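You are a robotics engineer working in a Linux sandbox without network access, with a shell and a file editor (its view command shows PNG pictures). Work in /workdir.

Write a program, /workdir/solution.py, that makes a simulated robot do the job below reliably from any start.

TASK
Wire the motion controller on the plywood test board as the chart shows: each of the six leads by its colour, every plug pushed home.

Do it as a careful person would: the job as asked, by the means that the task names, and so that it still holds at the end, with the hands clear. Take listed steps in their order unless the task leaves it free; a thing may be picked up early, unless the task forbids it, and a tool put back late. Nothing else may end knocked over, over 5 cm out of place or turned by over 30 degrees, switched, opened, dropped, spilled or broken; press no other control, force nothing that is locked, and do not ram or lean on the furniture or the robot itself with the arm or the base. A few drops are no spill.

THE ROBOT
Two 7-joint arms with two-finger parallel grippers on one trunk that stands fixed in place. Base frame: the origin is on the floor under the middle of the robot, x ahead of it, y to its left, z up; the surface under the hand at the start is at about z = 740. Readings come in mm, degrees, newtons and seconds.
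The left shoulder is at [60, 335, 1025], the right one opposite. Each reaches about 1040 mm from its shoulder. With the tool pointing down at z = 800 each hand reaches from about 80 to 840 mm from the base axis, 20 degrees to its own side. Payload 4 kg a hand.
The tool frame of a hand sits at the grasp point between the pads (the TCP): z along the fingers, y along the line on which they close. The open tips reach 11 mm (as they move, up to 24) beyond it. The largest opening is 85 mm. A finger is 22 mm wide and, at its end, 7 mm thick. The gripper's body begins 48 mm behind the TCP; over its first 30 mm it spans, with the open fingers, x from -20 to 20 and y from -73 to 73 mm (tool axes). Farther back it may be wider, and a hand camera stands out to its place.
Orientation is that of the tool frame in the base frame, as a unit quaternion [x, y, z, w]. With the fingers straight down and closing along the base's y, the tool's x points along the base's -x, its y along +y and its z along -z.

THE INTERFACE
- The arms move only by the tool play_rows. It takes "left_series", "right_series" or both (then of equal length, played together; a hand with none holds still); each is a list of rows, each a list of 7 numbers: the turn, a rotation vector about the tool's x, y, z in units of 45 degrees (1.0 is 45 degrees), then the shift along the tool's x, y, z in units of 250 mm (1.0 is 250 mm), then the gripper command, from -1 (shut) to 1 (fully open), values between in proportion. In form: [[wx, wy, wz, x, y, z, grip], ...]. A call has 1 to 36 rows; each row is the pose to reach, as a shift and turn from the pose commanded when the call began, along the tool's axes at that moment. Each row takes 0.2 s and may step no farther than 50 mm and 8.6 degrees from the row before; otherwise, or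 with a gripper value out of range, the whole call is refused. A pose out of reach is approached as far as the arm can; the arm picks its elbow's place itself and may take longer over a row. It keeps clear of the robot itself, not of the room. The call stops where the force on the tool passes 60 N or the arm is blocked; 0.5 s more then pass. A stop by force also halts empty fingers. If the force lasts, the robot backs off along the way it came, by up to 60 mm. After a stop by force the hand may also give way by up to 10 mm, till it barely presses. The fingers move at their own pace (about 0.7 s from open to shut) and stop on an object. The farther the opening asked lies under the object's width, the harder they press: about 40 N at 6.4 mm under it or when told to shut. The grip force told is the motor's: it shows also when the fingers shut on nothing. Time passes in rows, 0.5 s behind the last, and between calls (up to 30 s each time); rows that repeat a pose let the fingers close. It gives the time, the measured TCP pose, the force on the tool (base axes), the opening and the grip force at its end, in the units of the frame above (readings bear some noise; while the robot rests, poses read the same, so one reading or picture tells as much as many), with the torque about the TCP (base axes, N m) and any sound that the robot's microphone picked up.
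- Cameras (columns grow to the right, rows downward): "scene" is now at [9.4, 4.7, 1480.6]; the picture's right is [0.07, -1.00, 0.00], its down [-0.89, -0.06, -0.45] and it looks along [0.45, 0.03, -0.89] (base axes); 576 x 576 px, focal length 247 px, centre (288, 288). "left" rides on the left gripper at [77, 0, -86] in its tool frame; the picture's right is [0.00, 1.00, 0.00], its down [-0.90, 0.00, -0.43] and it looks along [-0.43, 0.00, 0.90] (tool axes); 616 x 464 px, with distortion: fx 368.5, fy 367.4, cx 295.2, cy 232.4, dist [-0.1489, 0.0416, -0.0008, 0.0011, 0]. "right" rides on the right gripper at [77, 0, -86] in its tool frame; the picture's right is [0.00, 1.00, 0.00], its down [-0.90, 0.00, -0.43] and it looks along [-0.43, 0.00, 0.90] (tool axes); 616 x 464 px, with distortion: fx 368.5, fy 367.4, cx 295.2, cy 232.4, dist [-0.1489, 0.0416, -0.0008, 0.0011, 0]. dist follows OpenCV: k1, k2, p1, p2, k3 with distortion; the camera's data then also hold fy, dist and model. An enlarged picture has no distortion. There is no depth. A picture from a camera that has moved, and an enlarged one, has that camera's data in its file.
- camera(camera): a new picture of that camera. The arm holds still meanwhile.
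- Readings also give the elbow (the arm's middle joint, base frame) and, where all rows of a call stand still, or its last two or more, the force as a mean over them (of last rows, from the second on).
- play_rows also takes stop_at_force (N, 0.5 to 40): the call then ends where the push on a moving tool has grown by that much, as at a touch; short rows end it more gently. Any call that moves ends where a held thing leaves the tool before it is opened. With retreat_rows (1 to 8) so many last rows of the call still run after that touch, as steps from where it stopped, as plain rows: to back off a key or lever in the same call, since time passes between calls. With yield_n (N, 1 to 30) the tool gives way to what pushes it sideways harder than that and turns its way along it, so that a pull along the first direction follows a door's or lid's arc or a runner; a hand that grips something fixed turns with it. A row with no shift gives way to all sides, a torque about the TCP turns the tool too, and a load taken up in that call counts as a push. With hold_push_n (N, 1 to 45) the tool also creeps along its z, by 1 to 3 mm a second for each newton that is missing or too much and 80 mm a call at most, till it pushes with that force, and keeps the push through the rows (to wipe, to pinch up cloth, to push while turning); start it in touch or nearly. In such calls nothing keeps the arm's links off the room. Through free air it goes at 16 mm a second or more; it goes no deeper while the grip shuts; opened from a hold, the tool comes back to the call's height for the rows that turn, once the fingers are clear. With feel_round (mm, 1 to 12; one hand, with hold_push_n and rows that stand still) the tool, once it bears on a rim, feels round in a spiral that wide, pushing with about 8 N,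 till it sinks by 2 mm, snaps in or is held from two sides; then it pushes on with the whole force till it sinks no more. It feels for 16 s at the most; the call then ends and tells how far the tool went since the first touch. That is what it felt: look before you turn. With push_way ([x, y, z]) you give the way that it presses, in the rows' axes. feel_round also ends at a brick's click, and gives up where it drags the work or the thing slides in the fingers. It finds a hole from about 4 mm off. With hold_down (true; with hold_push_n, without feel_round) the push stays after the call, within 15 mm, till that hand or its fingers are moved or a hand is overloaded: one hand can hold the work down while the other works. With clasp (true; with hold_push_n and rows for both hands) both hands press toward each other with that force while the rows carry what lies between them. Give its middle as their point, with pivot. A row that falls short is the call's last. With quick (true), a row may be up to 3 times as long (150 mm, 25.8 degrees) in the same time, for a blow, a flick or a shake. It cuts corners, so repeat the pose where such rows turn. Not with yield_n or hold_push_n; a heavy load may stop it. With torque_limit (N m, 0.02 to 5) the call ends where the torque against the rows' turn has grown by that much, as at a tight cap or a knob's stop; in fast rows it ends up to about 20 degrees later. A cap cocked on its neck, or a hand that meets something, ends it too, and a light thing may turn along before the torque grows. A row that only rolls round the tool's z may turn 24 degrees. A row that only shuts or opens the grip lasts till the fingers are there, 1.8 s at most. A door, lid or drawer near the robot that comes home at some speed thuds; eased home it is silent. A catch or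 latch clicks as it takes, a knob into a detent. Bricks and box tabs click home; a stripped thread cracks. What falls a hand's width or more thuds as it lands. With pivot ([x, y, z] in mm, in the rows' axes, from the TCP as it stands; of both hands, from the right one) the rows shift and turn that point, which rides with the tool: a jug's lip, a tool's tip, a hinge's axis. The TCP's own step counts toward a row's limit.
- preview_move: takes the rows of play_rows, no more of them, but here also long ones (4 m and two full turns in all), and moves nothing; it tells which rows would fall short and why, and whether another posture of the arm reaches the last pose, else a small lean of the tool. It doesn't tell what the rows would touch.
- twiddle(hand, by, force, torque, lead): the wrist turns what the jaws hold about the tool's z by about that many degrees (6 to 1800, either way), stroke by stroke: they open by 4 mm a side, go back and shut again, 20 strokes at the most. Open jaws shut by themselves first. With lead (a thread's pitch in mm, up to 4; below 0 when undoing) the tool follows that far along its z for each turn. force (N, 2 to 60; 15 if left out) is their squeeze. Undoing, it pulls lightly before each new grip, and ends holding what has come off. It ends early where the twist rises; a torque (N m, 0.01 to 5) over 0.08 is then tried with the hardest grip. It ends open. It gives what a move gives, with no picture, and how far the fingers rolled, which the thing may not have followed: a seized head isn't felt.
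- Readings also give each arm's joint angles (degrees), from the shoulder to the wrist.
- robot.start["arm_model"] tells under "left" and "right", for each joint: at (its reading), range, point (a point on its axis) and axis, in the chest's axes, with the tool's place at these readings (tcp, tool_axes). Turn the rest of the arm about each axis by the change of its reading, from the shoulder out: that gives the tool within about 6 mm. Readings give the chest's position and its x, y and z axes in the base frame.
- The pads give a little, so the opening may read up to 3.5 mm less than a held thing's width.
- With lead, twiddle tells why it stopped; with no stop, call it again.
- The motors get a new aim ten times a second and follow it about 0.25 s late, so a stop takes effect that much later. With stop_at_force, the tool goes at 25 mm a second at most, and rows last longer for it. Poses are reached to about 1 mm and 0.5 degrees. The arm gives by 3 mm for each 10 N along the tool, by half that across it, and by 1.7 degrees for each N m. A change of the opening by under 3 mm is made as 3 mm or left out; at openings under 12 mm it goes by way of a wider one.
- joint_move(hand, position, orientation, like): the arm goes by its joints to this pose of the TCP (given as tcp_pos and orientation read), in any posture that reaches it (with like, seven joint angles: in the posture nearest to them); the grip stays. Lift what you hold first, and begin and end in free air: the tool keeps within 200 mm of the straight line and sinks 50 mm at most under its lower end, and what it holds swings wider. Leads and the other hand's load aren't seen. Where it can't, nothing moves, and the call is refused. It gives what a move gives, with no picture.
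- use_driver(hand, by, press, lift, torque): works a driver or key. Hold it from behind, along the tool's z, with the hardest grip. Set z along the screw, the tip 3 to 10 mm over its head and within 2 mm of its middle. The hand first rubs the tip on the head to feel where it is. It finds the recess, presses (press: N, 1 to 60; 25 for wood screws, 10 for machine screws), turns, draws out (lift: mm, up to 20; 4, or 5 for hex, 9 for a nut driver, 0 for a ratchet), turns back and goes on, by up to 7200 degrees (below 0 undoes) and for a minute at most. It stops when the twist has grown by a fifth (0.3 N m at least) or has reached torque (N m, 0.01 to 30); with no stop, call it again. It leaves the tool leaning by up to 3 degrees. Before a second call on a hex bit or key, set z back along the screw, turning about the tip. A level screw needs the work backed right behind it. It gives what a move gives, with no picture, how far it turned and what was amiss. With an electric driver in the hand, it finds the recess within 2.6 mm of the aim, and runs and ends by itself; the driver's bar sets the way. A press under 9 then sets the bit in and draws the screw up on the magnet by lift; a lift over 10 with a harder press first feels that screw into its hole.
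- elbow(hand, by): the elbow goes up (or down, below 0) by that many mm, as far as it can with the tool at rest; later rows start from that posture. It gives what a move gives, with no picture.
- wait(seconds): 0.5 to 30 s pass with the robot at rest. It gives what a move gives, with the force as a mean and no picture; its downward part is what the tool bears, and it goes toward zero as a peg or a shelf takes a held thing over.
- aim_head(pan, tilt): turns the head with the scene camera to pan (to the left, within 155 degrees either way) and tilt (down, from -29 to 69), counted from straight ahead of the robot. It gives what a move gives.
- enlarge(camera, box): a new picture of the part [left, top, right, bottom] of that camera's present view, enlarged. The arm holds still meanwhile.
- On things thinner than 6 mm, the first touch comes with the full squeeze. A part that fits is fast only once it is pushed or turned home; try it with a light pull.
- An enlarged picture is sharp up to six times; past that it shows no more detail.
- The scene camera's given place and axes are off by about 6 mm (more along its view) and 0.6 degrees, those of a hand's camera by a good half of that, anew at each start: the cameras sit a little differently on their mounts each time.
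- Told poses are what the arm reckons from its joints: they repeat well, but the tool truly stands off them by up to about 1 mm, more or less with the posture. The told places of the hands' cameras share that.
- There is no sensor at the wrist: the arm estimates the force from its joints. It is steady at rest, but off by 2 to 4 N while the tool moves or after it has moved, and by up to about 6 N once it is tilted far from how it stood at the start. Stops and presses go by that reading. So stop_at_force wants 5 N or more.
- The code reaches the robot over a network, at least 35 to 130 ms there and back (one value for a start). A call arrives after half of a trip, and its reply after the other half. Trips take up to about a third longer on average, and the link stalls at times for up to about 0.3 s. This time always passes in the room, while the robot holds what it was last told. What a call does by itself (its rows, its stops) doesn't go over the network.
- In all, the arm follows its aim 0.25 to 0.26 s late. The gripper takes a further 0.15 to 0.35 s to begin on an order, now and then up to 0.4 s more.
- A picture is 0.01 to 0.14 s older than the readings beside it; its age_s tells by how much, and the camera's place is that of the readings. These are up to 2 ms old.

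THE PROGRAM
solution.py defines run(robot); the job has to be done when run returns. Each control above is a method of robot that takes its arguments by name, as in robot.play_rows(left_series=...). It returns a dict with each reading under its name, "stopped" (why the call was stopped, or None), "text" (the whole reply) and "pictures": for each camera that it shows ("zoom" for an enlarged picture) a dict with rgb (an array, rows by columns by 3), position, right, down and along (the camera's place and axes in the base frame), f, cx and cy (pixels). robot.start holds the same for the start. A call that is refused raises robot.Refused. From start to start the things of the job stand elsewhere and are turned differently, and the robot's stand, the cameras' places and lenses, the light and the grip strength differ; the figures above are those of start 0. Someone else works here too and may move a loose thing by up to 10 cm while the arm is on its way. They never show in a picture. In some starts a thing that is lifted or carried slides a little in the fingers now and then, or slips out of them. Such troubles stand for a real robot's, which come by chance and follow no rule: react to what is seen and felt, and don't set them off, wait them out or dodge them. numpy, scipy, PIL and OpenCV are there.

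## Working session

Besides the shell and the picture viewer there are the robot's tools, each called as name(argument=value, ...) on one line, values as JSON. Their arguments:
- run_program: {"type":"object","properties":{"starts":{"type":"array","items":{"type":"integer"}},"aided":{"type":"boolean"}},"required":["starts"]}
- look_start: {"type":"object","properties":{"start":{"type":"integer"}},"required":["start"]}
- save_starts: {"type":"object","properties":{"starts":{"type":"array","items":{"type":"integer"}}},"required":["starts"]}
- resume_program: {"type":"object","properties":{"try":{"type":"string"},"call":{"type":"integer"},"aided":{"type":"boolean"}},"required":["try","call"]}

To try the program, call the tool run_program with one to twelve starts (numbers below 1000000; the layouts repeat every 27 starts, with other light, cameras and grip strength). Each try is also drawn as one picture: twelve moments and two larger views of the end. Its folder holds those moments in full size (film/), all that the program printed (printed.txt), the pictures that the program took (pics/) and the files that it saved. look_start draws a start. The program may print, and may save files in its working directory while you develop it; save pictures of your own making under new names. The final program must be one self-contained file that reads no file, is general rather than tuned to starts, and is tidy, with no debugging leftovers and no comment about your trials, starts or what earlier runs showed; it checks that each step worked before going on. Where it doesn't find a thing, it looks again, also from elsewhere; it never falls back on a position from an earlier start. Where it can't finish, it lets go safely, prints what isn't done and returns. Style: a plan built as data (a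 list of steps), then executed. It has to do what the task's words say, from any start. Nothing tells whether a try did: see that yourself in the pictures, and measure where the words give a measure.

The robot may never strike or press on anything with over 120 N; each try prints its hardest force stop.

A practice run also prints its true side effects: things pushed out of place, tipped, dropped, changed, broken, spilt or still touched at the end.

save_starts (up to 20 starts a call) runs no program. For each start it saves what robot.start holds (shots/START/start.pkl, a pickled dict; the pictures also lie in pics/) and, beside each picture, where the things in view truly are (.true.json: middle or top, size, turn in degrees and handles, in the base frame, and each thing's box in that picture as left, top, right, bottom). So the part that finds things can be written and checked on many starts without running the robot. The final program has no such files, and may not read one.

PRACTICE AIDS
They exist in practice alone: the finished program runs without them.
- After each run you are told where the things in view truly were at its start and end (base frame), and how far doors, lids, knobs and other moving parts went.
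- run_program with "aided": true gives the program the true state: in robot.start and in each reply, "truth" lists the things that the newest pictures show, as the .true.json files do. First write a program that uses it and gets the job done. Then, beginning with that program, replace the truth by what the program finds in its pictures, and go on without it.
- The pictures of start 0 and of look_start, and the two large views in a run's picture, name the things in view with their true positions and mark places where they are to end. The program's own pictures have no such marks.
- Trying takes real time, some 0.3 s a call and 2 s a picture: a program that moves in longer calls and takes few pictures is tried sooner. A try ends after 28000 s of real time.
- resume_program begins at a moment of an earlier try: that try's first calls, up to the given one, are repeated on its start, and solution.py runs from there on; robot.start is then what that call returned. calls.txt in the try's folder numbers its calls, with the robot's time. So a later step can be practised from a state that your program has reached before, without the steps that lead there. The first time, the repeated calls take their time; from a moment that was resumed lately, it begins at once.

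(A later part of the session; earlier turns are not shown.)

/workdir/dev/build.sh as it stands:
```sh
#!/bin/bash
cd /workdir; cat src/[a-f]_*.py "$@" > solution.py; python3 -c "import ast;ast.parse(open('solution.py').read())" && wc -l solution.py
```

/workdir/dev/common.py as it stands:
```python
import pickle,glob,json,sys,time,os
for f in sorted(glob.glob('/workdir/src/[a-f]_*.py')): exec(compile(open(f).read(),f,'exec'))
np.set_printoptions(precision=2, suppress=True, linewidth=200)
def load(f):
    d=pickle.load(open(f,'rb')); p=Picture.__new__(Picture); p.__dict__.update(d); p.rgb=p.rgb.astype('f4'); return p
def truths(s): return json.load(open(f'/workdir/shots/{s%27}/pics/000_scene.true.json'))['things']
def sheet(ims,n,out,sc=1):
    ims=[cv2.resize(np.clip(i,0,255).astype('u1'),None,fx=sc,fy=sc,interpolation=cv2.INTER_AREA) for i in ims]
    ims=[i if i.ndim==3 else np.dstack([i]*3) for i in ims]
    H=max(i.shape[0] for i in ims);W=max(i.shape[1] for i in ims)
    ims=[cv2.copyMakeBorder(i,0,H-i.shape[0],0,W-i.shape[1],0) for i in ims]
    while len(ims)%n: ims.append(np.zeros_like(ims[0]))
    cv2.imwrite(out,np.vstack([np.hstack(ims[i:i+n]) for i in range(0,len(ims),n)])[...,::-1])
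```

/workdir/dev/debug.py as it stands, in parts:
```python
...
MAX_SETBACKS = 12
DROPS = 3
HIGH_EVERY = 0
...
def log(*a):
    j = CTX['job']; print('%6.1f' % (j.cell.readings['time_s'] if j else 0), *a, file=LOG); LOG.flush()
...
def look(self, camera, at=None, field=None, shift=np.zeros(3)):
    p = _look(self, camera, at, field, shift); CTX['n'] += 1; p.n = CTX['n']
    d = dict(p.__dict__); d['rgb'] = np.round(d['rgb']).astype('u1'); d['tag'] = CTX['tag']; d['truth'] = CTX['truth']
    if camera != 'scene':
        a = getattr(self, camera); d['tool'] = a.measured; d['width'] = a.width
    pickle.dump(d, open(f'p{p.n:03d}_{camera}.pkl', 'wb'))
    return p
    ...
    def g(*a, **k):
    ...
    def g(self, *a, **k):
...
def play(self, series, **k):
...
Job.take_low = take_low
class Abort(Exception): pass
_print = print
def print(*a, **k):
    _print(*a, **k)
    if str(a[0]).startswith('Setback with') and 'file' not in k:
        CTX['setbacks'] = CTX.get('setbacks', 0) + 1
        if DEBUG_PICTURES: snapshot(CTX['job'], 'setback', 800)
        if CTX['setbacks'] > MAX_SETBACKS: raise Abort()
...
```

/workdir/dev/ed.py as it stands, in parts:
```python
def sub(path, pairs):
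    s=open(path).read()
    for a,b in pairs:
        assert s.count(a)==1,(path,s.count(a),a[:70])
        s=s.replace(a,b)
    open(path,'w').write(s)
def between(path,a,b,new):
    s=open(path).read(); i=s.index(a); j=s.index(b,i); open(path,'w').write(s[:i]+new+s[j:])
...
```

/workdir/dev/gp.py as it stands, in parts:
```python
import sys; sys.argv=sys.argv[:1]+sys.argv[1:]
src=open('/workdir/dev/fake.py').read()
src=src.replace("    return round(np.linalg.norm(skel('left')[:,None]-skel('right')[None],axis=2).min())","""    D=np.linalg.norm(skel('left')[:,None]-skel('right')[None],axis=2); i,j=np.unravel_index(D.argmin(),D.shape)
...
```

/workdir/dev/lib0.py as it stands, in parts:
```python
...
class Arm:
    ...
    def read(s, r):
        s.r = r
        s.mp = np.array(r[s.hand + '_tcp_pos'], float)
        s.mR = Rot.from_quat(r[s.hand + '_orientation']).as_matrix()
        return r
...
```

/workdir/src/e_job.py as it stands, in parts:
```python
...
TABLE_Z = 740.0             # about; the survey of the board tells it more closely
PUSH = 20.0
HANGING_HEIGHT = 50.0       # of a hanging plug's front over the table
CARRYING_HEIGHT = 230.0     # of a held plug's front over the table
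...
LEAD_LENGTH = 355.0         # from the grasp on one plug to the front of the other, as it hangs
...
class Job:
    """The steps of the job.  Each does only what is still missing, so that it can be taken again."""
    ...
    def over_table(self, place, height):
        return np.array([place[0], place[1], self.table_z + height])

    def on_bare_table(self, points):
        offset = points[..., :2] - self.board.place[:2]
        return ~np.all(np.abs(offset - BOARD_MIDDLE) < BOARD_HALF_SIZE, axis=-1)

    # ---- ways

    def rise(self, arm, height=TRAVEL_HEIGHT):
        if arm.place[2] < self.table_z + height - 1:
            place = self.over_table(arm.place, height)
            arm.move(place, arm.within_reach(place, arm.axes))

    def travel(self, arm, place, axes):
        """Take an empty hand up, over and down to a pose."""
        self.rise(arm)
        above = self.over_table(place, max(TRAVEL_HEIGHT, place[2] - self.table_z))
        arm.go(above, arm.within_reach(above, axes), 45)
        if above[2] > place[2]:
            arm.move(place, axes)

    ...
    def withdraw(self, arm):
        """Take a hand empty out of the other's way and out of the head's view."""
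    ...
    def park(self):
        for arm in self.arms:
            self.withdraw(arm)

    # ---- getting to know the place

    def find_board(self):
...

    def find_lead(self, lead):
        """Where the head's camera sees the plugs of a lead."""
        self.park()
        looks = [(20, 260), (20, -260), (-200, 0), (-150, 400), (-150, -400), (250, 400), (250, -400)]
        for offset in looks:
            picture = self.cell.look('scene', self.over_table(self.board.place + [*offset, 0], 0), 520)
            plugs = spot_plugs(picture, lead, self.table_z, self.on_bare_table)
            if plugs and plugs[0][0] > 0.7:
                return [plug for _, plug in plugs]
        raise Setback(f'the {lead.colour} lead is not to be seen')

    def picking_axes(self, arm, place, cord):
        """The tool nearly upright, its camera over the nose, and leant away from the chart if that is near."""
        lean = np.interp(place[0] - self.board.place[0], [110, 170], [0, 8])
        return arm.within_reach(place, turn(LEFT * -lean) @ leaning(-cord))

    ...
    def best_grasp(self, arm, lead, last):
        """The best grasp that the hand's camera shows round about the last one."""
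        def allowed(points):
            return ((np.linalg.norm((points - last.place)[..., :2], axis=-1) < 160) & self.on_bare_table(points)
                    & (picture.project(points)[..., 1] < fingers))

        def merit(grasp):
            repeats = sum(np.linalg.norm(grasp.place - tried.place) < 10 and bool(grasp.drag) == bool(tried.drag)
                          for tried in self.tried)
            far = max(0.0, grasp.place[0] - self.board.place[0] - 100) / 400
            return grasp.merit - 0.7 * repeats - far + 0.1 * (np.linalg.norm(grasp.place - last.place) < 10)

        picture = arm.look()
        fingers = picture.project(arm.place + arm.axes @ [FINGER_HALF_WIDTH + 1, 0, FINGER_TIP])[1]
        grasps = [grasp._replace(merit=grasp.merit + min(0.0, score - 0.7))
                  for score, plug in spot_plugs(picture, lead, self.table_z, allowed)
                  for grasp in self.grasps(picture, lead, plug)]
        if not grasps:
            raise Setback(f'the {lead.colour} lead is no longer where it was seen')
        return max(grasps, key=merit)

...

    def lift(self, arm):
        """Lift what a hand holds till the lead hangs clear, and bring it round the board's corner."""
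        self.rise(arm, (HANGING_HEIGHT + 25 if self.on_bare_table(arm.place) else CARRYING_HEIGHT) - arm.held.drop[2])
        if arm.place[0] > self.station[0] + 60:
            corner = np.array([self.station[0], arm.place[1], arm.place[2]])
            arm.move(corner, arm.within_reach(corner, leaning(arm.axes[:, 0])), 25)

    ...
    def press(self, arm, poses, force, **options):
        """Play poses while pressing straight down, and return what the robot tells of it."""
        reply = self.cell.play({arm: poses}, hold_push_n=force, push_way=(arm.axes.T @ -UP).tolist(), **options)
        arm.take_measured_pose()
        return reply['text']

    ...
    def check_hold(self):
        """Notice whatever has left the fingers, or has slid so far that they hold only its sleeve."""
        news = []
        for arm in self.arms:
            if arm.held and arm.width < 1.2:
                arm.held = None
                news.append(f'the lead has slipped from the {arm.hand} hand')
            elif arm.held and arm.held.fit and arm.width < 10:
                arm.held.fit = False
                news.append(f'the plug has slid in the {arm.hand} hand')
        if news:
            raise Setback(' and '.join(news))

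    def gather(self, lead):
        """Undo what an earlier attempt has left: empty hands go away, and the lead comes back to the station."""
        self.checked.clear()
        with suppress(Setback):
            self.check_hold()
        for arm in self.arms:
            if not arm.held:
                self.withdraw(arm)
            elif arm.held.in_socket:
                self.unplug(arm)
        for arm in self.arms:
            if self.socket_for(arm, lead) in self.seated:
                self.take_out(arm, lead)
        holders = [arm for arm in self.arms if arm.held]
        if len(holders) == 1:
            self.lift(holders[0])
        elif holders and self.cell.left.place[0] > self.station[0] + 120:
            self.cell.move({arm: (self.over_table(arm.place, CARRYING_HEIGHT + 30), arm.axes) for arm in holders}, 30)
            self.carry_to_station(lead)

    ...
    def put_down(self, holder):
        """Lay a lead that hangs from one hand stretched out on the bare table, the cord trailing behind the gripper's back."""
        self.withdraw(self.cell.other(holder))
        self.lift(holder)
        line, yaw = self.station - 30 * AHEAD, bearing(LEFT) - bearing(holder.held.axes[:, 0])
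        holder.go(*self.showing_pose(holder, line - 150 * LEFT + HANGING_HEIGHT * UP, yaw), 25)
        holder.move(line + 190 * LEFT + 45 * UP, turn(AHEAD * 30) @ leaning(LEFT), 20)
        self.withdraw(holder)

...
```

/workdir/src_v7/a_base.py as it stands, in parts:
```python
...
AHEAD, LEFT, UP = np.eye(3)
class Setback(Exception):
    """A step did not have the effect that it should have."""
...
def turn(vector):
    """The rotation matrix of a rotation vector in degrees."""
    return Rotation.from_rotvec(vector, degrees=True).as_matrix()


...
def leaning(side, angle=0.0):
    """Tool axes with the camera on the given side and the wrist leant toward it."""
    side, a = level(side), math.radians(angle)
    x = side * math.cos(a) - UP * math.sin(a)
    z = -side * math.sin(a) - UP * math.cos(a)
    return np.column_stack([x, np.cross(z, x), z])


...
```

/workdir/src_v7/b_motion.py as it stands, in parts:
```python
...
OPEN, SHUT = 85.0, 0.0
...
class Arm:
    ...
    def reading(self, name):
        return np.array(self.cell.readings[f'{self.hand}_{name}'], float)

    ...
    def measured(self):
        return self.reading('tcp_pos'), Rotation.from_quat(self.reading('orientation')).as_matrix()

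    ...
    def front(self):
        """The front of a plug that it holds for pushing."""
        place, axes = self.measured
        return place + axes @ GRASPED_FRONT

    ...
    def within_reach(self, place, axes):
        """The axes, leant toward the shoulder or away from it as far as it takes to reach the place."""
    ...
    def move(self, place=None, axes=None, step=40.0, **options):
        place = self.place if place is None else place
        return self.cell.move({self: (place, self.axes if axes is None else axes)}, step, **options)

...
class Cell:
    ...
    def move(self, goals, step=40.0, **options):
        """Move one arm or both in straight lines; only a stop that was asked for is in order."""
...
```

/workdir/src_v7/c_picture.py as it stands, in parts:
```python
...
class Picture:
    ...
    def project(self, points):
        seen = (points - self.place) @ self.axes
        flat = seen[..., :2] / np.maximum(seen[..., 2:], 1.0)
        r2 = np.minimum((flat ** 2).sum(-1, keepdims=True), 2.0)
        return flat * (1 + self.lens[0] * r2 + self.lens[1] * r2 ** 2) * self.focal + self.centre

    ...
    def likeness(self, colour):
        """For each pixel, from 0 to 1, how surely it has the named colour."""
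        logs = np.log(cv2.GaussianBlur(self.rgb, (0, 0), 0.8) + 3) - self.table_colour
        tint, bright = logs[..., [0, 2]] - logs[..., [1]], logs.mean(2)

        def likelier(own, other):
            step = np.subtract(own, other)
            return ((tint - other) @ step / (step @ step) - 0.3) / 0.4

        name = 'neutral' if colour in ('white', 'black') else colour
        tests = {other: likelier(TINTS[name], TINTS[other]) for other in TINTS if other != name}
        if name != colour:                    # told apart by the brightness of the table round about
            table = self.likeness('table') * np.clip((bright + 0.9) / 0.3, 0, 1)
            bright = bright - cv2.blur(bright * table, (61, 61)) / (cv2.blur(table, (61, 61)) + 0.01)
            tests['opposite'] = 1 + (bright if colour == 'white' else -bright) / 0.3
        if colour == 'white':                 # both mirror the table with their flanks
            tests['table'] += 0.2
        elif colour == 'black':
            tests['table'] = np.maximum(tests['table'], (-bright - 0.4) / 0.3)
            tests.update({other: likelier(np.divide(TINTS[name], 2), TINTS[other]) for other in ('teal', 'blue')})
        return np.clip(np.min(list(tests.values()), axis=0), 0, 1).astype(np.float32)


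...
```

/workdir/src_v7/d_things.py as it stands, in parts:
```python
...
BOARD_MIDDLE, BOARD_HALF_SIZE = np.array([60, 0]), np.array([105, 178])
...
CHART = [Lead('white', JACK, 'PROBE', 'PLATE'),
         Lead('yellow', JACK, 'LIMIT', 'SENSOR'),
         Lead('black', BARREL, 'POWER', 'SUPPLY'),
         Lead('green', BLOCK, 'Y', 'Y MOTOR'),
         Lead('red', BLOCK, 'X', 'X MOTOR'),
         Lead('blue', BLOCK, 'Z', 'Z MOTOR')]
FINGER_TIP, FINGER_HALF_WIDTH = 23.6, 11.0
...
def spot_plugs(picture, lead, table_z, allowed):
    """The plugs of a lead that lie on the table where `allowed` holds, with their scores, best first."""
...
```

resume_program(try="023_start17", call=526, aided=true)

```text
start 17: the program ran to its end; ended at 974 s after 35 calls; force stops 0; side effects: cw y plug in is still touched; cw y plug out is still touched; cw limit lead is still touched; picture: runs/032_start17/film.png
truly, at the start (base frame, mm): red lead middle [660.0, -300.0, 743.0]; red plug middle [638.0, -197.0, 747.0], turned -85.0 degrees; red plug middle [678.0, -196.0, 747.0], turned -78.0 degrees; green lead middle [805.0, 405.0, 743.0]; green plug middle [727.0, 335.0, 747.0], turned -121.0 degrees; green plug middle [759.0, 311.0, 747.0], turned -119.0 degrees; blue lead middle [538.0, -214.0, 743.0]; blue plug middle [479.0, -128.0, 747.0], turned -63.0 degrees; blue plug middle [515.0, -112.0, 747.0], turned -56.0 degrees; yellow lead middle [491.0, 243.0, 743.0]; yellow plug middle [474.0, 139.0, 746.0], turned -84.0 degrees; yellow plug middle [514.0, 140.0, 746.0], turned -74.0 degrees; white lead middle [756.0, -373.0, 743.0]; white plug middle [711.0, -279.0, 746.0], turned -75.0 degrees; white plug middle [750.0, -269.0, 746.0], turned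 -59.0 degrees; black lead middle [685.0, 413.0, 743.0]
truly, at the end (base frame, mm): red lead middle [660.0, -300.0, 743.0]; red plug middle [639.0, -197.0, 747.0], turned -113.0 degrees; red plug middle [678.0, -196.0, 747.0], turned -78.0 degrees; green lead middle [655.0, -1.0, 941.0]; green plug middle [720.0, 54.0, 827.0], turned 89.0 degrees; green plug middle [546.0, -44.0, 922.0], turned -90.0 degrees; blue lead middle [538.0, -214.0, 743.0]; blue plug middle [479.0, -128.0, 747.0], turned -63.0 degrees; blue plug middle [515.0, -112.0, 747.0], turned -56.0 degrees; yellow lead middle [694.0, 12.0, 829.0]; yellow plug middle [718.0, -67.0, 791.0], turned -151.0 degrees; yellow plug middle [610.0, 4.0, 793.0], turned 180.0 degrees; white lead middle [658.0, -116.0, 798.0]; white plug middle [610.0, -38.0, 793.0], turned 89.0 degrees; white plug middle [714.0, -123.0, 785.0], turned -62.0 degrees; black lead middle [618.0, -17.0, 835.0]
before [([720.0, 56.0, 825.0], 2)] [719.8  54.4 810.6] [-0.1  2.1  1.4] False
pressed 20 [([720.0, 56.0, 825.0], 3)] [720.   54.4 810.6] [-7.6  6.4 20.1] False
False False
after 20 [([720.0, 56.0, 825.0], 2)] [719.8  54.4 810.6] [-0.2  2.2  1.4] False
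pressed 30 [([720.0, 56.0, 824.0], 3)] [719.9  54.4 810.3] [-11.5   7.8  29.8] False
False False
after 30 [([720.0, 56.0, 825.0], 2)] [719.9  54.4 810.6] [-2.7  2.6  1.7] False
pressed 42 [([720.0, 56.0, 824.0], 3)] [720.2  54.1 809.6] [-19.4  11.7  41.8] False
False False
after 42 [([720.0, 56.0, 824.0], 2)] [720.2  54.1 809.9] [-4.3  3.3  2. ] False
open [([719.0, 54.0, 825.0], 4)] [720.3  54.3 809.7] [-0.3  1.4  0.7] False
shut [([720.0, 54.0, 825.0], 4)] [720.1  54.2 809.8] [-2.   1.7  0.6] False
pressed 30 [([720.0, 54.0, 824.0], 3)] [720.2  53.9 809.2] [-12.5   7.9  30.1] False
up False [([720.0, 54.0, 825.0], 4)] [720.   53.9 810. ] [-2.1  2.4  0.5] False
up False [([720.0, 54.0, 826.0], 4)] [720.  54. 811.] [-0.7  1.8 -2.5] False
up False [([720.0, 54.0, 826.0], 4)] [720.   53.9 811.4] [-2.1  2.9 -3.6] False
up False [([720.0, 54.0, 832.0], 3)] [720.2  53.7 816.9] [-2.6  2.1  5.6] False
up False [([720.0, 54.0, 832.0], 3)] [720.3  53.8 816.9] [-2.3  2.   4.9] False
up False [([720.0, 54.0, 832.0], 3)] [720.2  53.8 816.9] [-1.4  1.2  2.5] False
False
again [([720.0, 54.0, 827.0], 3)] [720.1  53.8 812.1] [-9.3  5.9 20.3] False
```

```bash
cd /workdir && awk '$2>=957 && $2<=966' runs/023_start17/calls.txt; cat > dev/exp2.py <<'E'


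def run(robot):
    import re
    job = Job(robot); cell = job.cell; arm = max(cell.arms, key=lambda a: (a.width < 20, -a.place[2])); arm.opening = SHUT
    heard = lambda t: re.findall(r'heard: (.*)', t)
    def tr(tag, t=''):
        r = robot.camera(camera='right'); T = r['truth']; T = T['things'] if isinstance(T, dict) else T
        print(tag, [(x['centre'], x.get('tilt')) for x in T if x['name'] == 'green plug' and np.linalg.norm(x['centre'] - arm.front) < 40], 'front %.1f' % arm.front[2], 'cmd-meas %.1f' % (arm.place[2] - arm.measured[0][2]), arm.reading('ft_force'), heard(t), heard(r['text']))
    tr('before')
    tr('eased', job.press(arm, [(arm.place, arm.axes)] * 8, 2))
    for k in range(9):
        r = cell.play({arm: [(arm.place + 0.6 * UP, arm.axes)] * 3}); tr('up', r['text'])
E
dev/build.sh dev/exp2.py
```

```text
537 957.7 s play_rows
538 957.8 s enlarge
539 961.7 s play_rows
540 963.1 s play_rows
541 965.0 s play_rows
1543 solution.py
```

resume_program(try="023_start17", call=526, aided=true)

```text
start 17: the program ran to its end; ended at 952 s after 21 calls; force stops 0; side effects: cw y plug in is still touched; cw y plug out is still touched; cw limit lead is still touched; cw y plug in does not stay where it was left; picture: runs/033_start17/film.png
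truly, at the start (base frame, mm): red lead middle [660.0, -300.0, 743.0]; red plug middle [638.0, -197.0, 747.0], turned -85.0 degrees; red plug middle [678.0, -196.0, 747.0], turned -78.0 degrees; green lead middle [805.0, 405.0, 743.0]; green plug middle [727.0, 335.0, 747.0], turned -121.0 degrees; green plug middle [759.0, 311.0, 747.0], turned -119.0 degrees; blue lead middle [538.0, -214.0, 743.0]; blue plug middle [479.0, -128.0, 747.0], turned -63.0 degrees; blue plug middle [515.0, -112.0, 747.0], turned -56.0 degrees; yellow lead middle [491.0, 243.0, 743.0]; yellow plug middle [474.0, 139.0, 746.0], turned -84.0 degrees; yellow plug middle [514.0, 140.0, 746.0], turned -74.0 degrees; white lead middle [756.0, -373.0, 743.0]; white plug middle [711.0, -279.0, 746.0], turned -75.0 degrees; white plug middle [750.0, -269.0, 746.0], turned -59.0 degrees; black lead middle [685.0, 413.0, 743.0]
truly, at the end (base frame, mm): red lead middle [660.0, -300.0, 743.0]; red plug middle [639.0, -197.0, 747.0], turned -113.0 degrees; red plug middle [678.0, -196.0, 747.0], turned -78.0 degrees; green lead middle [655.0, 4.0, 944.0]; green plug middle [720.0, 56.0, 831.0], turned 90.0 degrees; green plug middle [546.0, -44.0, 921.0], turned -90.0 degrees; blue lead middle [538.0, -214.0, 743.0]; blue plug middle [479.0, -128.0, 747.0], turned -63.0 degrees; blue plug middle [515.0, -112.0, 747.0], turned -56.0 degrees; yellow lead middle [694.0, 11.0, 829.0]; yellow plug middle [718.0, -67.0, 791.0], turned -151.0 degrees; yellow plug middle [610.0, 4.0, 793.0], turned 180.0 degrees; white lead middle [658.0, -116.0, 798.0]; white plug middle [610.0, -38.0, 793.0], turned 89.0 degrees; white plug middle [714.0, -123.0, 785.0], turned -62.0 degrees; black lead middle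 [618.0, -17.0, 835.0]
before [([720.0, 56.0, 825.0], 2)] front 810.6 cmd-meas 0.0 [-0.1  2.1  1.4] [] []
eased [([720.0, 56.0, 825.0], 2)] front 810.7 cmd-meas 0.0 [0.1 2.3 1.7] [] []
up [([720.0, 56.0, 825.0], 2)] front 810.6 cmd-meas 0.6 [-0.1  2.4  1. ] [] []
up [([720.0, 56.0, 825.0], 2)] front 810.6 cmd-meas 1.2 [ 0.   2.5 -1.3] [] []
up [([720.0, 56.0, 825.0], 2)] front 810.7 cmd-meas 1.7 [ 0.2  2.7 -4.1] [] []
up [([720.0, 56.0, 825.0], 2)] front 810.7 cmd-meas 2.3 [-0.1  3.4 -5.1] [] []
up [([720.0, 56.0, 825.0], 2)] front 811.1 cmd-meas 2.5 [ 0.1  3.5 -7.1] [] []
up [([720.0, 56.0, 830.0], 2)] front 815.8 cmd-meas -1.6 [-2.5  4.5 -0.7] [] []
up [([720.0, 56.0, 830.0], 2)] front 816.1 cmd-meas -1.3 [-2.1  4.2 -2.1] [] []
up [([720.0, 56.0, 831.0], 2)] front 816.7 cmd-meas -1.3 [-2.3  4.3 -2.1] [] []
up [([720.0, 56.0, 831.0], 2)] front 817.0 cmd-meas -1.0 [-2.2  4.2 -2.2] [] []
```

```bash
cd /workdir && python3 - <<'E'
exec(open('/workdir/dev/ed.py').read())
sub(C,[("""        logs = np.log(cv2.GaussianBlur(self.rgb, (0, 0), 0.8) + 3) - self.table_colour
        tint, bright = logs[..., [0, 2]] - logs[..., [1]], logs.mean(2)
""","""        rgb = cv2.GaussianBlur(self.rgb, (0, 0), 0.8)
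        logs = np.log(rgb + 3)
        logs[..., 2] += (logs[..., 2] - logs[..., 1]) * np.clip((rgb[..., 1] - 235) / 15, 0, 1)     # overexposure pales yellow
        logs -= self.table_colour
        tint, bright = logs[..., [0, 2]] - logs[..., [1]], logs.mean(2)
""")])
sub(J,[("""        offset = points[..., :2] - self.board.place[:2]
        return ~np.all(np.abs(offset - BOARD_MIDDLE) < BOARD_HALF_SIZE, axis=-1)
""","""        offset = points[..., :2] - self.board.place[:2]
        return (np.all(np.abs(offset) < TABLE_HALF_SIZE, axis=-1)
                & ~np.all(np.abs(offset - BOARD_MIDDLE) < BOARD_HALF_SIZE, axis=-1))
"""),
("""PUSH = 20.0
""","""TABLE_HALF_SIZE = np.array([350, 540])      # of the part round the board in which a hand has room
PUSH = 20.0
""")])
between(J,"    def find_lead(self, lead):","    def picking_axes(",'''    def plugs_before(self, arm, lead, middle, radius):
        """A picture from a hand, and the plugs of a lead that it shows round a place, ahead of the fingers."""
        def allowed(points):
            return ((np.linalg.norm((points - middle)[..., :2], axis=-1) < radius) & self.on_bare_table(points)
                    & (picture.project(points)[..., 1] < fingers))

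        picture = arm.look()
        fingers = picture.project(arm.place + arm.axes @ [FINGER_HALF_WIDTH + 1, 0, FINGER_TIP])[1]
        return picture, spot_plugs(picture, lead, self.table_z, allowed)

    def searches(self, lead):
        """The plugs of a lead in one part of the table after another: as the head sees them, and then the hands."""
        for offset in ((20, 260), (20, -260), (-200, 0), (-150, 400), (-150, -400), (250, 400), (250, -400)):
            picture = self.cell.look('scene', self.over_table(self.board.place + [*offset, 0], 0), 520)
            yield spot_plugs(picture, lead, self.table_z, self.on_bare_table)
        for arm, asides in zip(self.arms, ((500, 270, 40), (-370, -170))):
            for aside in asides:
                place = self.over_table(self.board.place + [-40, aside, 0], 340)
                self.travel(arm, place, arm.within_reach(place, leaning(LEFT)))
                yield self.plugs_before(arm, lead, place, 400)[1]
            self.withdraw(arm)

    def find_lead(self, lead):
        """Where the plugs of a lead lie or, if no view is sure of that, where they may lie."""
        self.park()
        found = []
        for plugs in self.searches(lead):
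            if plugs and plugs[0][0] > 0.7:
                found = plugs
                break
            found += plugs
        self.park()
        if not found:
            raise Setback(f'the {lead.colour} lead is not to be seen')
        return [plug for _, plug in found]

''')
sub(J,[('''        def allowed(points):
            return ((np.linalg.norm((points - last.place)[..., :2], axis=-1) < 160) & self.on_bare_table(points)
                    & (picture.project(points)[..., 1] < fingers))

        def merit(grasp):''','''        def merit(grasp):'''),
('''        picture = arm.look()
        fingers = picture.project(arm.place + arm.axes @ [FINGER_HALF_WIDTH + 1, 0, FINGER_TIP])[1]
        grasps = [grasp._replace(merit=grasp.merit + min(0.0, score - 0.7))
                  for score, plug in spot_plugs(picture, lead, self.table_z, allowed)
                  for grasp in self.grasps(picture, lead, plug)]
''','''        picture, plugs = self.plugs_before(arm, lead, last.place, 160)
        grasps = [grasp._replace(merit=grasp.merit + min(0.0, score - 0.7))
                  for score, plug in plugs for grasp in self.grasps(picture, lead, plug)]
'''),
('''    def lift(self, arm):
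        """Lift what a hand holds till the lead hangs clear, and bring it round the board's corner."""
        self.rise(arm, (HANGING_HEIGHT + 25 if self.on_bare_table(arm.place) else CARRYING_HEIGHT) - arm.held.drop[2])
''','''    def lift(self, arm, other_end=None):
        """Lift what a hand holds till the lead hangs clear, and bring it round the board's corner.

        Where its other end has fallen among the cords on the board, that is drawn up steeply.
        """
        if other_end is not None:
            above = self.over_table((arm.place + other_end) / 2, CARRYING_HEIGHT - arm.held.drop[2])
            arm.move(above, arm.within_reach(above, arm.axes), 25)
        self.rise(arm, (HANGING_HEIGHT + 25 if self.on_bare_table(arm.place) else CARRYING_HEIGHT) - arm.held.drop[2])
'''),
('''        for arm in self.arms:
            if not arm.held:
                self.withdraw(arm)
            elif arm.held.in_socket:
''','''        fallen = None
        for arm in self.arms:
            if not arm.held:
                fallen = fallen if self.on_bare_table(arm.place) else arm.place
                self.withdraw(arm)
            elif arm.held.in_socket:
'''),
("""            self.lift(holders[0])
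        elif""","""            self.lift(holders[0], fallen)
        elif"""),
("""turn(AHEAD * 30) @ leaning(LEFT), 20)
        self.withdraw(holder)""","""turn(AHEAD * 30) @ leaning(LEFT), 20, stop_at_force=10)
        self.withdraw(holder)"""),
("""            elif arm.held and arm.held.fit and arm.width < 10:
                arm.held.fit = False
                news.append(f'the plug has slid in the {arm.hand} hand')
""","""            elif arm.held and arm.width < 10 and arm.held.length == LEAD_LENGTH:
                arm.held.fit, arm.held.length = False, LEAD_LENGTH - 45
                news.append(f'the plug has slid in the {arm.hand} hand')
"""),
])
E
cat dev/ed.py; grep -n "def check_hold" -A14 src/e_job.py
```

```text
def sub(path, pairs):
    s=open(path).read()
    for a,b in pairs:
        assert s.count(a)==1,(path,s.count(a),a[:70])
        s=s.replace(a,b)
    open(path,'w').write(s)
def between(path,a,b,new):
    s=open(path).read(); i=s.index(a); j=s.index(b,i); open(path,'w').write(s[:i]+new+s[j:])
A,B,C,D,J,G=['/workdir/'+x for x in ('src/a_base.py','src/b_motion.py','src/c_picture.py','src/d_things.py','src/e_job.py','dev/debug.py')]
643:    def check_hold(self):
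644-        """Notice whatever has left the fingers, or has slid so far that they hold only its sleeve."""
645-        news = []
646-        for arm in self.arms:
647-            if arm.held and arm.width < 1.2:
648-                arm.held = None
649-                news.append(f'the lead has slipped from the {arm.hand} hand')
650-            elif arm.held and arm.width < 10 and arm.held.length == LEAD_LENGTH:
651-                arm.held.fit, arm.held.length = False, LEAD_LENGTH - 45
652-                news.append(f'the plug has slid in the {arm.hand} hand')
653-        if news:
654-            raise Setback(' and '.join(news))
655-
656-    def gather(self, lead):
657-        """Undo what an earlier attempt has left: empty hands go away, and the lead comes back to the station."""
```

```bash
cd /workdir && python3 - <<'E'
exec(open('/workdir/dev/common.py').read())
p=load(glob.glob('runs/023_start46/p104*')[0])
B=np.array([610,0,782.])
print([(round(float(s),2),q.place) for s,q in spot_plugs(p,CHART[1],740,lambda pts: pts[...,1]>175)])
E
sed -n 1,200p dev/fake.py | cut -c1-200 | head -90
```

```text
[(0.89, array([508.02, 187.14, 746.5 ])), (0.89, array([545.52, 199.14, 746.5 ]))]
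"""kinematic fake robot: checks logic and reach without pictures"""
exec(open('/workdir/dev/common.py').read())
import random
class Fake:
    class Refused(Exception): pass
    def __init__(s,n,slip=0):
        s.start=pickle.load(open(f'/workdir/shots/{n}/start.pkl','rb')); s.r=dict(s.start); s.t=0; s.slip=slip
        s.ch={h:Chain(s.start,h) for h in ('left','right')}
        s.q={h:np.array(s.start[h+'_joint angles']) for h in s.ch}
        s.pose={h:(np.array(s.start[h+'_tcp_pos']),Rotation.from_quat(s.start[h+'_orientation']).as_matrix()) for h in s.ch}
        s.w={h:85. for h in s.ch}; s.want=13; s.minmargin=99; s.notes=[]; s.bad={}; s.gaps={}
    def reply(s,text='',stopped=None):
        r=dict(s.r); r.update(text=text,stopped=stopped,time_s=s.t)
        for h in s.ch:
            r[h+'_tcp_pos']=s.pose[h][0].tolist(); r[h+'_orientation']=Rotation.from_matrix(s.pose[h][1]).as_quat().tolist()
            r[h+'_joint angles']=s.q[h].tolist(); r[h+'_grip_width']=s.w[h]
        return r
    def play_rows(s,**k):
        track={h:[s.q[h]] for h in s.ch}
        for h in s.ch:
            rows=k.get(h+'_series')
            if not rows: continue
            p0,R0=s.pose[h]; last=(p0,R0)
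            for row in rows:
                p,R=p0+R0@np.array(row[3:6])*250,R0@turn(np.array(row[:3])*45)
                assert np.linalg.norm(p-last[0])<=50 and np.linalg.norm(turn_vector(R@last[1].T))<=8.6,'step'
                last=(p,R); q=s.ch[h].inverse(p,R,s.q[h])
                if q is None: s.notes.append(f"noik {h} {p}"); continue
                # drift toward elbow-up
                s.q[h]=q; track[h].append(q); m=np.minimum(q-s.ch[h].low,s.ch[h].high-q)
                if m.min()<3: s.bad.setdefault((h,int(m.argmin())+1,[f.function for f in __import__('inspect').stack()[1:8] if 'e_job' in f.filename][0]),[]).append(round(m.min()))
                if m.min()<s.minmargin: s.minmargin=m.min(); s.where=(h,int(m.argmin())+1,np.round(p))
            s.pose[h]=last; o=(row[6]+1)/2*85
            if o>1: s.w[h]=o
            elif s.w[h]>20: s.w[h]=s.want
            elif random.random()<s.slip: s.w[h]=0.3
        g=min(_gap(s,{h:t[min(i,len(t)-1)] for h,t in track.items()}) for i in range(0,max(map(len,track.values()))+1,2)); w='/'.join([f.function for f in __import__('inspect').stack()[1:9] if 'e_job'
        if all(1<w<20 for w in s.w.values()):
            for h,t in track.items():
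                y=[tilt_and_yaw(s.ch[h].forward(q)[1])[1] for q in t]; tot=sum(wrapped(b-a) for a,b in zip(y,y[1:]))
                if abs(tot)>100: s.notes.append(f'WRAP {h} {tot:.0f} {w}')
        s.t+=0.5+0.2*len(rows or k.get('left_series'))
        if 'feel_round' in k: return s.reply('first touch: [1, 2, -14.0]\nheard: snap' if random.random()>s.slip*10 else 'first touch: [1, 2, -0.1]','x')
        return s.reply()
    def joint_move(s,hand,position,orientation,like):
        w=[f.function for f in __import__('inspect').stack()[1:9] if 'e_job' in f.filename]; w[0]!='withdraw' and s.notes.append(f'swing {hand} {w[:2]}'); s.q[hand]=np.array(like); s.pose[hand]=(np.ar
    def wait(s,seconds): s.t+=seconds; return s.reply()
    def aim_head(s,**k): return s.reply()
def _gap(s,q):
    def skel(h):
        tcp,tool,p,_=s.ch[h].forward(q[h]); t=np.linspace(0,1,12)[:,None]
        return np.vstack([a+(b-a)*t for a,b in ((p[3],p[5]),(p[5],tcp),(tcp+tool@[77,0,-86],tcp+tool@[77,0,-120]))])
    return round(np.linalg.norm(skel('left')[:,None]-skel('right')[None],axis=2).min())
def stub(n,robot):
    g=globals(); T=truths(n)
    pic=Picture(robot.start['pictures']['scene']); pic.table_colour=pic.colour_at((np.array([400,50,740.])+grid((60,4),(250,4),(0,1)))[None])
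    B,_=_spot_board(pic,740)
    Cell.look=lambda *a,**k: pic
    g['spot_board']=lambda *a:(B,1.); g['fit_board']=lambda *a:(B,1.); g['fit_fingers']=lambda p,tool,w:(tool,1.)
    g['fit_socket']=lambda p,s,h:(s,1.); g['fit_plug']=lambda v,k,e,*a:(e,1. if random.random()>robot.slip*3 else 0.); g['shift_to_edges']=lambda *a:np.zeros(3)
    def sh(v,k,e,*a):
        f=sys._getframe(1).f_locals; holder=f['holder']; H=holder.held
        if not hasattr(H,'true'):
            t=np.r_[np.random.normal(0,WILD,2),np.random.normal(0,2*WILD)]; t[:2]*=min(1,70/(np.linalg.norm(t[:2])+1e-9))
            H.true=(H.drop+np.random.normal(0,WILD/2,3),turn(t*[1,1,0])@turn(t*UP)@leaning(f['taker'].side)); robot.count['hang']+=1
        spin=turn(UP*(f['yaw'] or 0)); robot.count['low' if f['yaw'] is None else 'high']+=1
        return Pose(holder.place+spin@H.true[0],spin@H.true[1]),1. if random.random()>robot.slip*3 else 0.
    def tfp(self,arm,lead,*a):
        robot.want=self.kind_for(arm,lead).height; return _tfp(self,arm,lead,*a)
    Job.take_for_pushing=tfp; robot.count=__import__('collections').Counter()
    g['spot_hanging']=sh; pic.likeness=lambda c:0; pic.differs_from=lambda o:False
    Picture.colour_at=lambda *a:0; g['is_empty']=lambda *a: random.random()<robot.slip*5
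    def plugs(lead):
        robot.want=lead.kind.width+.2
        out=[]
        for t in T:
            if t['name']==lead.colour+' plug':
                c=np.array(t['centre'],float); L=[u for u in T if u['name']==lead.colour+' lead']
                d=c-np.array(L[0]['centre']) if L else -np.sign(c[1]-B.place[1])*LEFT
                out.append((1.,lying(c,math.degrees(math.atan2(d[1],d[0])))))
        return out or [(1.,lying(B.place+[30,280,-36],-90))]
    g['spot_plugs']=lambda p,lead,*a:plugs(lead)
    def bg(self,arm,lead,last):
        near=last.place
        p=min((p for _,p in plugs(lead)),key=lambda p:np.linalg.norm(centre_of(p)-near)); return Grasp(1.,centre_of(p),-level(p.axes[:,2]),26,0)
    Job.best_grasp=bg
WILD=float(os.environ.get('WILD',0)); _spot_board=spot_board; _tfp=Job.take_for_pushing; _colour_at=Picture.colour_at
if __name__=='__main__':
    slip=float(sys.argv[1])
    for n in map(int,sys.argv[2:]):
```

```bash
cd /workdir && python3 - <<'E'
exec(open('/workdir/dev/ed.py').read())
sub('/workdir/dev/fake.py',[("    g['spot_plugs']=lambda p,lead,*a:plugs(lead)\n","    g['spot_plugs']=lambda p,lead,*a:[(0.65 if os.environ.get('WEAK') and lead.colour=='red' else s,q) for s,q in plugs(lead)]\n")])
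sub(G,[("class Abort(Exception): pass","""_searches = Job.searches
def searches(self, lead):
    CTX['searches'] = CTX.get('searches', 0) + 1
    blind = BLIND_EVERY and (CTX['searches'] + int(abs(sum(self.cell.robot.start['left_tcp_pos'])) * 10)) % BLIND_EVERY == 0
    if blind: log('  TEST BLIND')
    for k, plugs in enumerate(_searches(self, lead)): yield [] if blind and k < 7 else plugs
Job.searches = searches
class Abort(Exception): pass"""),("DROPS = 3","DROPS = 0\nBLIND_EVERY = 4")])
E
(WEAK=1 python3 dev/fake.py 0 0 3 4 13 14 2>&1 | cut -c1-330 &  WEAK=1 WILD=25 python3 dev/fake.py 0.02 19 21 22 25 2>&1 | grep -v "^Setback" | cut -c1-330; wait)
```

```text
start 0 sim time 784 margin 7 ('left', 6, array([ 572.,  318., 1170.])) [] {} {} {'hang': 12, 'low': 12} cpu 6
start 3 sim time 792 margin 3 ('left', 6, array([ 590.,  250., 1170.])) [] {} {} {'hang': 12, 'low': 12} cpu 6
start 4 sim time 782 margin 7 ('left', 6, array([ 570.,  404., 1170.])) [] {} {} {'hang': 12, 'low': 12} cpu 6
start 13 sim time 786 margin 9 ('left', 6, array([ 540.,  414., 1170.])) [] {} {} {'hang': 12, 'low': 12} cpu 6
start 14 sim time 787 margin 5 ('left', 6, array([ 584.,  306., 1170.])) [] {} {} {'hang': 12, 'low': 12} cpu 6
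start 19 sim time 3459 margin -3 ('left', 6, array([ 462.,   80., 1242.])) ['WRAP right 219 take_high/take_other_end', 'WRAP left 113 take_high/take_other_end', 'WRAP right -184 take_high/take_other_end', 'WRAP left 109 take_high/take_other_end', 'WRAP right -129 take_high/take_other_end', 'WRAP left 129 take_high/take_other_end
start 21 sim time 3146 margin -0 ('right', 6, array([ 447.,  -95., 1238.])) ['WRAP left 143 take_high/take_other_end', 'WRAP right 131 take_high/take_other_end', 'WRAP right 123 take_high/take_other_end', 'WRAP right 131 take_high/take_other_end', 'WRAP right 123 take_high/take_other_end', 'WRAP right 145 take_high/take_other_en
start 22 sim time 3463 margin -6 ('right', 6, array([ 506., -119., 1232.])) ['WRAP right -240 take_high/take_other_end', 'WRAP right 222 take_high/take_other_end', 'WRAP left 147 take_high/take_other_end', 'WRAP left 139 take_high/take_other_end', 'WRAP left 151 take_high/take_other_end', 'WRAP right 130 take_high/take_other_end
start 25 sim time 2101 margin 1 ('right', 6, array([ 488., -161., 1228.])) ['WRAP left 140 take_high/take_other_end', 'WRAP right 120 take_high/take_other_end', 'WRAP left 144 take_high/take_other_end', 'WRAP left 144 take_high/take_other_end', 'WRAP right 128 take_high/take_other_end', 'WRAP right 121 take_high/take_other_end']
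```

```bash
cd /workdir && cp -r src src_v8 && dev/build.sh dev/debug.py
```

```text
1722 solution.py
```

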